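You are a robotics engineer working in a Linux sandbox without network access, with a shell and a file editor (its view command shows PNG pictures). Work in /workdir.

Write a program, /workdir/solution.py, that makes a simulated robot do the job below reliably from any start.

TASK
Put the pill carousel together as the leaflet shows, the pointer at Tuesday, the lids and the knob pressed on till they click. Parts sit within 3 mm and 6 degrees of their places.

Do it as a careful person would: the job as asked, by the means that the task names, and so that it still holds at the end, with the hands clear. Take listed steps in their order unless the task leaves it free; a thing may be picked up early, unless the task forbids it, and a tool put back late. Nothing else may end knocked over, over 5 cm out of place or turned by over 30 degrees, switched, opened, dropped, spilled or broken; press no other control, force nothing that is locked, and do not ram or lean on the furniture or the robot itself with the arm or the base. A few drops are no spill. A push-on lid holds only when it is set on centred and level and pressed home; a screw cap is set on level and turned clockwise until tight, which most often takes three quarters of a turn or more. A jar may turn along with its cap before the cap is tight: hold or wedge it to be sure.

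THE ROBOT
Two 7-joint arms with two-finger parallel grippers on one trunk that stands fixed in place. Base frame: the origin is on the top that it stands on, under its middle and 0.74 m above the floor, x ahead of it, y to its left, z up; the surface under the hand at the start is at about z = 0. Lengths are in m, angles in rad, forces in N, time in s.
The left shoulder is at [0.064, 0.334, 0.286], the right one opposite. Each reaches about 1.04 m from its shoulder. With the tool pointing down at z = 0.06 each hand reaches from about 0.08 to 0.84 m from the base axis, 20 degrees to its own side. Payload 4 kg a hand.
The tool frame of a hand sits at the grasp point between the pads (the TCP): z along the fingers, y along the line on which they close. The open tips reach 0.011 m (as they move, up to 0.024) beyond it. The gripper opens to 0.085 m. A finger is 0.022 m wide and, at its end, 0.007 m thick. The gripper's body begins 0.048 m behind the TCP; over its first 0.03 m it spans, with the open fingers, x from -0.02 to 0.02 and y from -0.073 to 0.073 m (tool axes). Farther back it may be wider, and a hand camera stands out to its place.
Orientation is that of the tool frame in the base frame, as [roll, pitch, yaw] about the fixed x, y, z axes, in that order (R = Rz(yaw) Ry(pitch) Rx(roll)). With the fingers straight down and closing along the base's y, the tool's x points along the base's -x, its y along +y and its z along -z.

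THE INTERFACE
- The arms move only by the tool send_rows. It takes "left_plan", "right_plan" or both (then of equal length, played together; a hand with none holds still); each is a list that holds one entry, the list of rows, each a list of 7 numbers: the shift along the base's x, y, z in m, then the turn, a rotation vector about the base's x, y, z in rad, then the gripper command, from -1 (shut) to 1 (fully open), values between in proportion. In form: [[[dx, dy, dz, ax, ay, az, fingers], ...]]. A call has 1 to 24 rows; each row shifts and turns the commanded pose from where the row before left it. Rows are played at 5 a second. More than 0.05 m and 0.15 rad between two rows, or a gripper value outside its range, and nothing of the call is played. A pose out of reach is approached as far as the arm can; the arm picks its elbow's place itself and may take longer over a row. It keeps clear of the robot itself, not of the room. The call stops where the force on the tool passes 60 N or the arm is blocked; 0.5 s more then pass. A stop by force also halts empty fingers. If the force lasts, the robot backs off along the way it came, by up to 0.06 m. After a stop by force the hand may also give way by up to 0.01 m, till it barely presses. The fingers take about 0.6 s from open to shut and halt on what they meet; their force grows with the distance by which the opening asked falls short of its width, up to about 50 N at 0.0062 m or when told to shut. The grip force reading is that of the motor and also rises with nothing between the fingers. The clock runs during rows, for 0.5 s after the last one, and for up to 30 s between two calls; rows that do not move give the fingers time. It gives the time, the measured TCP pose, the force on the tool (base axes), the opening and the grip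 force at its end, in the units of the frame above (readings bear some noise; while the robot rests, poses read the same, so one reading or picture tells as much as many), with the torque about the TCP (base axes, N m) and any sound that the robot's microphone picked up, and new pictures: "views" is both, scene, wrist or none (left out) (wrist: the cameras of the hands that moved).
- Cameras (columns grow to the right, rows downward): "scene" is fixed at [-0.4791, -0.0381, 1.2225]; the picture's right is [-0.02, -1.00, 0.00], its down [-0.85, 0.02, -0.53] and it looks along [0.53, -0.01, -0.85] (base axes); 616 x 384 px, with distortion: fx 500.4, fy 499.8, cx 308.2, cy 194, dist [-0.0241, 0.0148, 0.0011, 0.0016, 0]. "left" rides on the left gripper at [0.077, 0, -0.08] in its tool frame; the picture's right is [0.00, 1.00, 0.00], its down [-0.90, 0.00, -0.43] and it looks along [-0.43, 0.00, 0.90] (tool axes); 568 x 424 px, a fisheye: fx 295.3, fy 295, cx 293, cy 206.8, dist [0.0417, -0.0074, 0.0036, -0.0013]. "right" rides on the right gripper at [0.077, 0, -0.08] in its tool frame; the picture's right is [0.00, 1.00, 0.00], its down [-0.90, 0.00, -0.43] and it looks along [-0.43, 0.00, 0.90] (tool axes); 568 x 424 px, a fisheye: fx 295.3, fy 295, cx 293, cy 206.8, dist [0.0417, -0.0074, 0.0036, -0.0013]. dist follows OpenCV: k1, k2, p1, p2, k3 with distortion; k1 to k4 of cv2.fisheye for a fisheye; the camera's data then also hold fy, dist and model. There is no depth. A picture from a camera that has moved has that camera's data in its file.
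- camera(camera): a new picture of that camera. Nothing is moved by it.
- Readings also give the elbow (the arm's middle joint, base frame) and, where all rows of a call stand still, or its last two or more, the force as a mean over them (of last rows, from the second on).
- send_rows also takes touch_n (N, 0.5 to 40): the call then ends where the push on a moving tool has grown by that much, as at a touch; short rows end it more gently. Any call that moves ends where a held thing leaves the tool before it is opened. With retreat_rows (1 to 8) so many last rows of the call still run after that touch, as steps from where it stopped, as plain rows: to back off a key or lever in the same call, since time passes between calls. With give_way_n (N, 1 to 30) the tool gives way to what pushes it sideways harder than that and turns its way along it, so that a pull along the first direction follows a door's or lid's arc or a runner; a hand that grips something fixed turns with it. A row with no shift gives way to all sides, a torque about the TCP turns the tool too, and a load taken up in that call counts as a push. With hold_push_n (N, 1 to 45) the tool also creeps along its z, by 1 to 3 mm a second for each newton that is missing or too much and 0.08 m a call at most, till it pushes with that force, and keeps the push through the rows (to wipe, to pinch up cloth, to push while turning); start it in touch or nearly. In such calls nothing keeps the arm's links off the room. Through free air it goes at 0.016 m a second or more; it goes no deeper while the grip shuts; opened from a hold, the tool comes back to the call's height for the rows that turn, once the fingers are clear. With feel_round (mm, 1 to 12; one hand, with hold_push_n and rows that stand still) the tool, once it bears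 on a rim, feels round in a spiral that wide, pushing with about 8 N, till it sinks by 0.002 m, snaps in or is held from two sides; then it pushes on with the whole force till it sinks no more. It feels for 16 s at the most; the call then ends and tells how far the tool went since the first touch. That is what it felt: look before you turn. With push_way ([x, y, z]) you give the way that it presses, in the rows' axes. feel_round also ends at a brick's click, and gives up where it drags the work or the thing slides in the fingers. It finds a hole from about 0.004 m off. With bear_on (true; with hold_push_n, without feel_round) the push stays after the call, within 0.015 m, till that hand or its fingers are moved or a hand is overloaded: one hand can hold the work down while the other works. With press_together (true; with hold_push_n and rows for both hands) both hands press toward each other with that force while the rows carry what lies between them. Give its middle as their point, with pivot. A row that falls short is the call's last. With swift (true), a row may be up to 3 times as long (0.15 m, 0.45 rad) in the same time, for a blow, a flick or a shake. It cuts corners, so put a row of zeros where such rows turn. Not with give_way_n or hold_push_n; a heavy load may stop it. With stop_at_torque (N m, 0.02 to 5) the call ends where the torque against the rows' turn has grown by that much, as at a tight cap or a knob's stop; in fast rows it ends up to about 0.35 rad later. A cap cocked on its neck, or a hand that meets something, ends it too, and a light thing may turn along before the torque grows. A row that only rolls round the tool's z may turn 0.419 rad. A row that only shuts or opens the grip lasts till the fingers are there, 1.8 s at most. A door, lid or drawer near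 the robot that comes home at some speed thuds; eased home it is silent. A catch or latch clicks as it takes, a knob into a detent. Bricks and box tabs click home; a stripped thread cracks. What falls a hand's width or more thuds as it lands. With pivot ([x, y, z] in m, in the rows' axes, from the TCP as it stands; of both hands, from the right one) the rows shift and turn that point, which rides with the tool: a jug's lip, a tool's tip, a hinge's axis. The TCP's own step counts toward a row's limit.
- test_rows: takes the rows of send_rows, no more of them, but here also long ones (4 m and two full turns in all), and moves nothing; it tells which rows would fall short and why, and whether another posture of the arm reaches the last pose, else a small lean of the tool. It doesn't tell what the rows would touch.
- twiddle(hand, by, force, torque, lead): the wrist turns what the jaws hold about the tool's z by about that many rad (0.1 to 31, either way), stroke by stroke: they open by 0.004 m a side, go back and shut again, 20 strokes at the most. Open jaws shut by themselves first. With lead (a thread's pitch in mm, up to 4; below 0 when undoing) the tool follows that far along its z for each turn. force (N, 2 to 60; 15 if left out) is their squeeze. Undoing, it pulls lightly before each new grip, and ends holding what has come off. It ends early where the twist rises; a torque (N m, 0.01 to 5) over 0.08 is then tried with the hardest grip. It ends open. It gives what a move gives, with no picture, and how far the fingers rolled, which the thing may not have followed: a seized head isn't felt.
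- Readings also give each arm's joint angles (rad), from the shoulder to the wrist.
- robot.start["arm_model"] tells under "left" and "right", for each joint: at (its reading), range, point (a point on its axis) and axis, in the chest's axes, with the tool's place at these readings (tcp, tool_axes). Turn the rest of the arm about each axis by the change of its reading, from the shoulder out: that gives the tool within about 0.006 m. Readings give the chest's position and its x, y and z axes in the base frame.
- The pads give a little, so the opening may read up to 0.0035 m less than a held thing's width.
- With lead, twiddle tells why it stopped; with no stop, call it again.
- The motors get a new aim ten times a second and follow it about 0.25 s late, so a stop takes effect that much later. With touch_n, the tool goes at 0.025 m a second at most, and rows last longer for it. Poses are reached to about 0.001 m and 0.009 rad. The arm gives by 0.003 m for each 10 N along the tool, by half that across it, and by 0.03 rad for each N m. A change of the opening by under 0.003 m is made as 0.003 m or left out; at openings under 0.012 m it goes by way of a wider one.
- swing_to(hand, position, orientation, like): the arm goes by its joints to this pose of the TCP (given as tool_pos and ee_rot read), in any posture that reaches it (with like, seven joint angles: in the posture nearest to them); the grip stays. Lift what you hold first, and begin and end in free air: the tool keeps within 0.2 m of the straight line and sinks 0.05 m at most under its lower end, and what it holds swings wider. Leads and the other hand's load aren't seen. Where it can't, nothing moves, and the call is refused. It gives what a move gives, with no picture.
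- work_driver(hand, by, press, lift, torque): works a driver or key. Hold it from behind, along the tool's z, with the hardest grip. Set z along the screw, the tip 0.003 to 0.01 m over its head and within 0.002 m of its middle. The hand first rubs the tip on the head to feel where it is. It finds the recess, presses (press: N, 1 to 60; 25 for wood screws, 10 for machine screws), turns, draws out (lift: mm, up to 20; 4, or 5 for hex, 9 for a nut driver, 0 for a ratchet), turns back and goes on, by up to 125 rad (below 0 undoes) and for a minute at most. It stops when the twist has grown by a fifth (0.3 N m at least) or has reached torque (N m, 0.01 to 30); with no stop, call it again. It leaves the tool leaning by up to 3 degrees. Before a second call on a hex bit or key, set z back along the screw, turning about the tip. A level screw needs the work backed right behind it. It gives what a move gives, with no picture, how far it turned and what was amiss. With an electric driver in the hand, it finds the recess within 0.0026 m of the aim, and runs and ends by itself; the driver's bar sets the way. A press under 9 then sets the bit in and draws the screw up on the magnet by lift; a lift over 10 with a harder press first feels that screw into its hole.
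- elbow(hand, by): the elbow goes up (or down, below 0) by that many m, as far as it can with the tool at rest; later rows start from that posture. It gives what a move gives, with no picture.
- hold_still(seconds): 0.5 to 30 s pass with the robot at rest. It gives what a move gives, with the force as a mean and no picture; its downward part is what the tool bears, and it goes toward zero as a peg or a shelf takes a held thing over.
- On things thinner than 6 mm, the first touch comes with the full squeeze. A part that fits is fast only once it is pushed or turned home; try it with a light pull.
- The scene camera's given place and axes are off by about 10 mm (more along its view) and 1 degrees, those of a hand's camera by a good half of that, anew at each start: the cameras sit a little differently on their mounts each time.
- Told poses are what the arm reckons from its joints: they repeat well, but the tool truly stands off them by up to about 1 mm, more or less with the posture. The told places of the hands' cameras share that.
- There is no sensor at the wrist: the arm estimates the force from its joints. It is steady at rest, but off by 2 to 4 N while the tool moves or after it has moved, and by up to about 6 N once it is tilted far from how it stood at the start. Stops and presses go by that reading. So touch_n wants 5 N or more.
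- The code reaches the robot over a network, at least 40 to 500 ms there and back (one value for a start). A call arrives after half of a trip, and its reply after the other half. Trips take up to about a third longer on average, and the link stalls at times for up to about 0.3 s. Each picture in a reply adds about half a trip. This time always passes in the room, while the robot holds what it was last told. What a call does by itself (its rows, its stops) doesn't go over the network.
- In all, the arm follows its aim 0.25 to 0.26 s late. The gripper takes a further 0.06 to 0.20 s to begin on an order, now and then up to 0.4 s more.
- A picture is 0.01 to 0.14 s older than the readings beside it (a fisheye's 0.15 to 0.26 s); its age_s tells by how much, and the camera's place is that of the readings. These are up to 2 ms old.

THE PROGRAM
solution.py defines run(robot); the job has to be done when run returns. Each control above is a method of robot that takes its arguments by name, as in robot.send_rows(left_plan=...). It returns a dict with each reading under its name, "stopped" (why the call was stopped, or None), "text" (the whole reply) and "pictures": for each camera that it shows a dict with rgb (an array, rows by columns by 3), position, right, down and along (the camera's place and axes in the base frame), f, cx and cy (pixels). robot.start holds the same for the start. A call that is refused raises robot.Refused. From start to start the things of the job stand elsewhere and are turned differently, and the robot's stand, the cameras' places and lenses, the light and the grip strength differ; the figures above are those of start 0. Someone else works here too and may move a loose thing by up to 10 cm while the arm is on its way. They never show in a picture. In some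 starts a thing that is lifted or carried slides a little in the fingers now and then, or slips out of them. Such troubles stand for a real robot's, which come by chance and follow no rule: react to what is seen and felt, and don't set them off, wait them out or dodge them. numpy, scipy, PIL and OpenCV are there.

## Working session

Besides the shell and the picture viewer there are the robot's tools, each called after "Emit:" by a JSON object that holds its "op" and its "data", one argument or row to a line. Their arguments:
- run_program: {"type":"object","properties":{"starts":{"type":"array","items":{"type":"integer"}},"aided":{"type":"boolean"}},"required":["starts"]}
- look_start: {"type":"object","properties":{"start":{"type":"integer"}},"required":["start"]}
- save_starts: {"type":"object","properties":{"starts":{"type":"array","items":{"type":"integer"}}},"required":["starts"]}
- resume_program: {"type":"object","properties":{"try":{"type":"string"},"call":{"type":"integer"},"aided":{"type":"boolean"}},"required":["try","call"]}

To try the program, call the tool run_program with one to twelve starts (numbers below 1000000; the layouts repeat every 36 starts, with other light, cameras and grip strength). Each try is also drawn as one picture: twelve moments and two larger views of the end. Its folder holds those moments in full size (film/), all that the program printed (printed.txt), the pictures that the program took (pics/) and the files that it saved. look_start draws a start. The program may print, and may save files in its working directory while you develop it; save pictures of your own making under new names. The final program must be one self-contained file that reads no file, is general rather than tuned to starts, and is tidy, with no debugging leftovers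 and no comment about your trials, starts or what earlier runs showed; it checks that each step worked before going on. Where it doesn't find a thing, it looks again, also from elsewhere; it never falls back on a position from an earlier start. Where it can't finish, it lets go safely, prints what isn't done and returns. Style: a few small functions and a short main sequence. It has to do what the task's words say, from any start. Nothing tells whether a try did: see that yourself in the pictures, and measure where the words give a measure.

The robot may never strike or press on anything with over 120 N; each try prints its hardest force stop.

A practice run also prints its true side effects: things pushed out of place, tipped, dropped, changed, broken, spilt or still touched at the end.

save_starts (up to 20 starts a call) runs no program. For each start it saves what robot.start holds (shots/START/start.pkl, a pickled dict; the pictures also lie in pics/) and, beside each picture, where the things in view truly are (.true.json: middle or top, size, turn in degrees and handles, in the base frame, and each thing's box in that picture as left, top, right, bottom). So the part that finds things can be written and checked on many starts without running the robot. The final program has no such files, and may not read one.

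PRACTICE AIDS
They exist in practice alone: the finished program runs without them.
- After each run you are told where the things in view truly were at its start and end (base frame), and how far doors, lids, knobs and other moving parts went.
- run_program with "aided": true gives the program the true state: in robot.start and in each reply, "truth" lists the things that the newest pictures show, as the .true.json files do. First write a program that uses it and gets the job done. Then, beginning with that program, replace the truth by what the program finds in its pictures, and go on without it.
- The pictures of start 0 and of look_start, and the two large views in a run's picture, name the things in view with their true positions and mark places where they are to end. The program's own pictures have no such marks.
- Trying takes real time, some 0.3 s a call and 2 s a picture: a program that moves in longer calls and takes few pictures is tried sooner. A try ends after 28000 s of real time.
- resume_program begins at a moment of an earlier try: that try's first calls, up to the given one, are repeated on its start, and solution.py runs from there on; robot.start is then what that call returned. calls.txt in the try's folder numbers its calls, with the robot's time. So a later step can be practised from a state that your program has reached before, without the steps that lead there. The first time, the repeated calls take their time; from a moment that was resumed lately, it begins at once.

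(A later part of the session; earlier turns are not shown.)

View /workdir/v/b134.png

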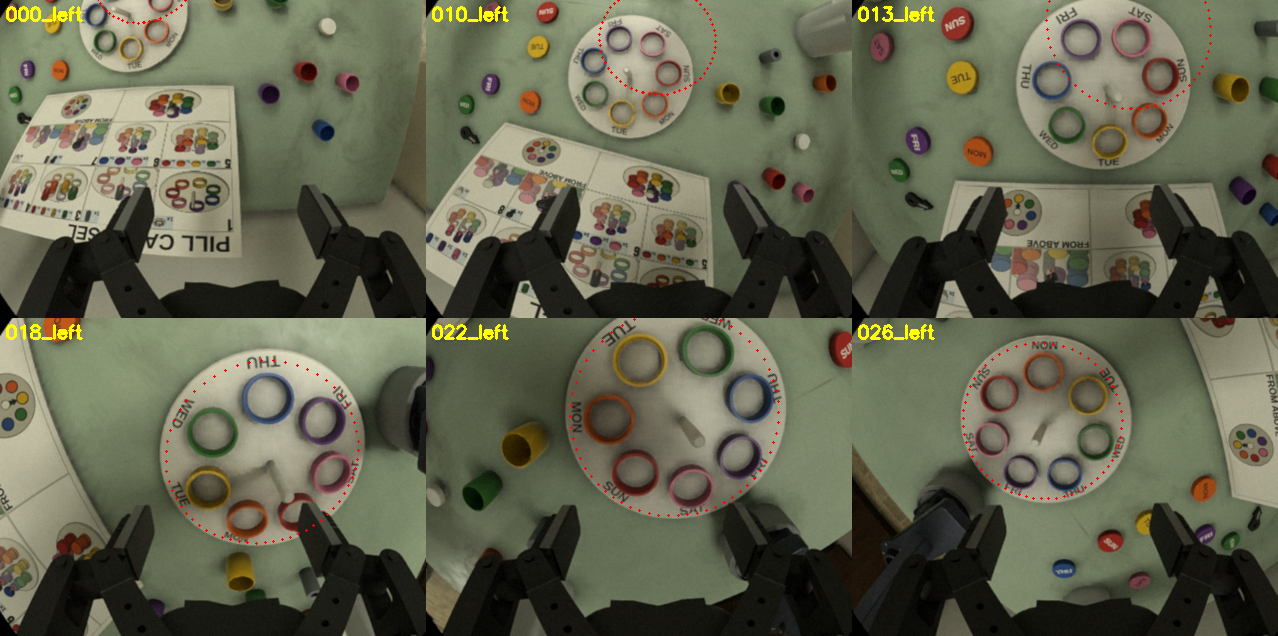

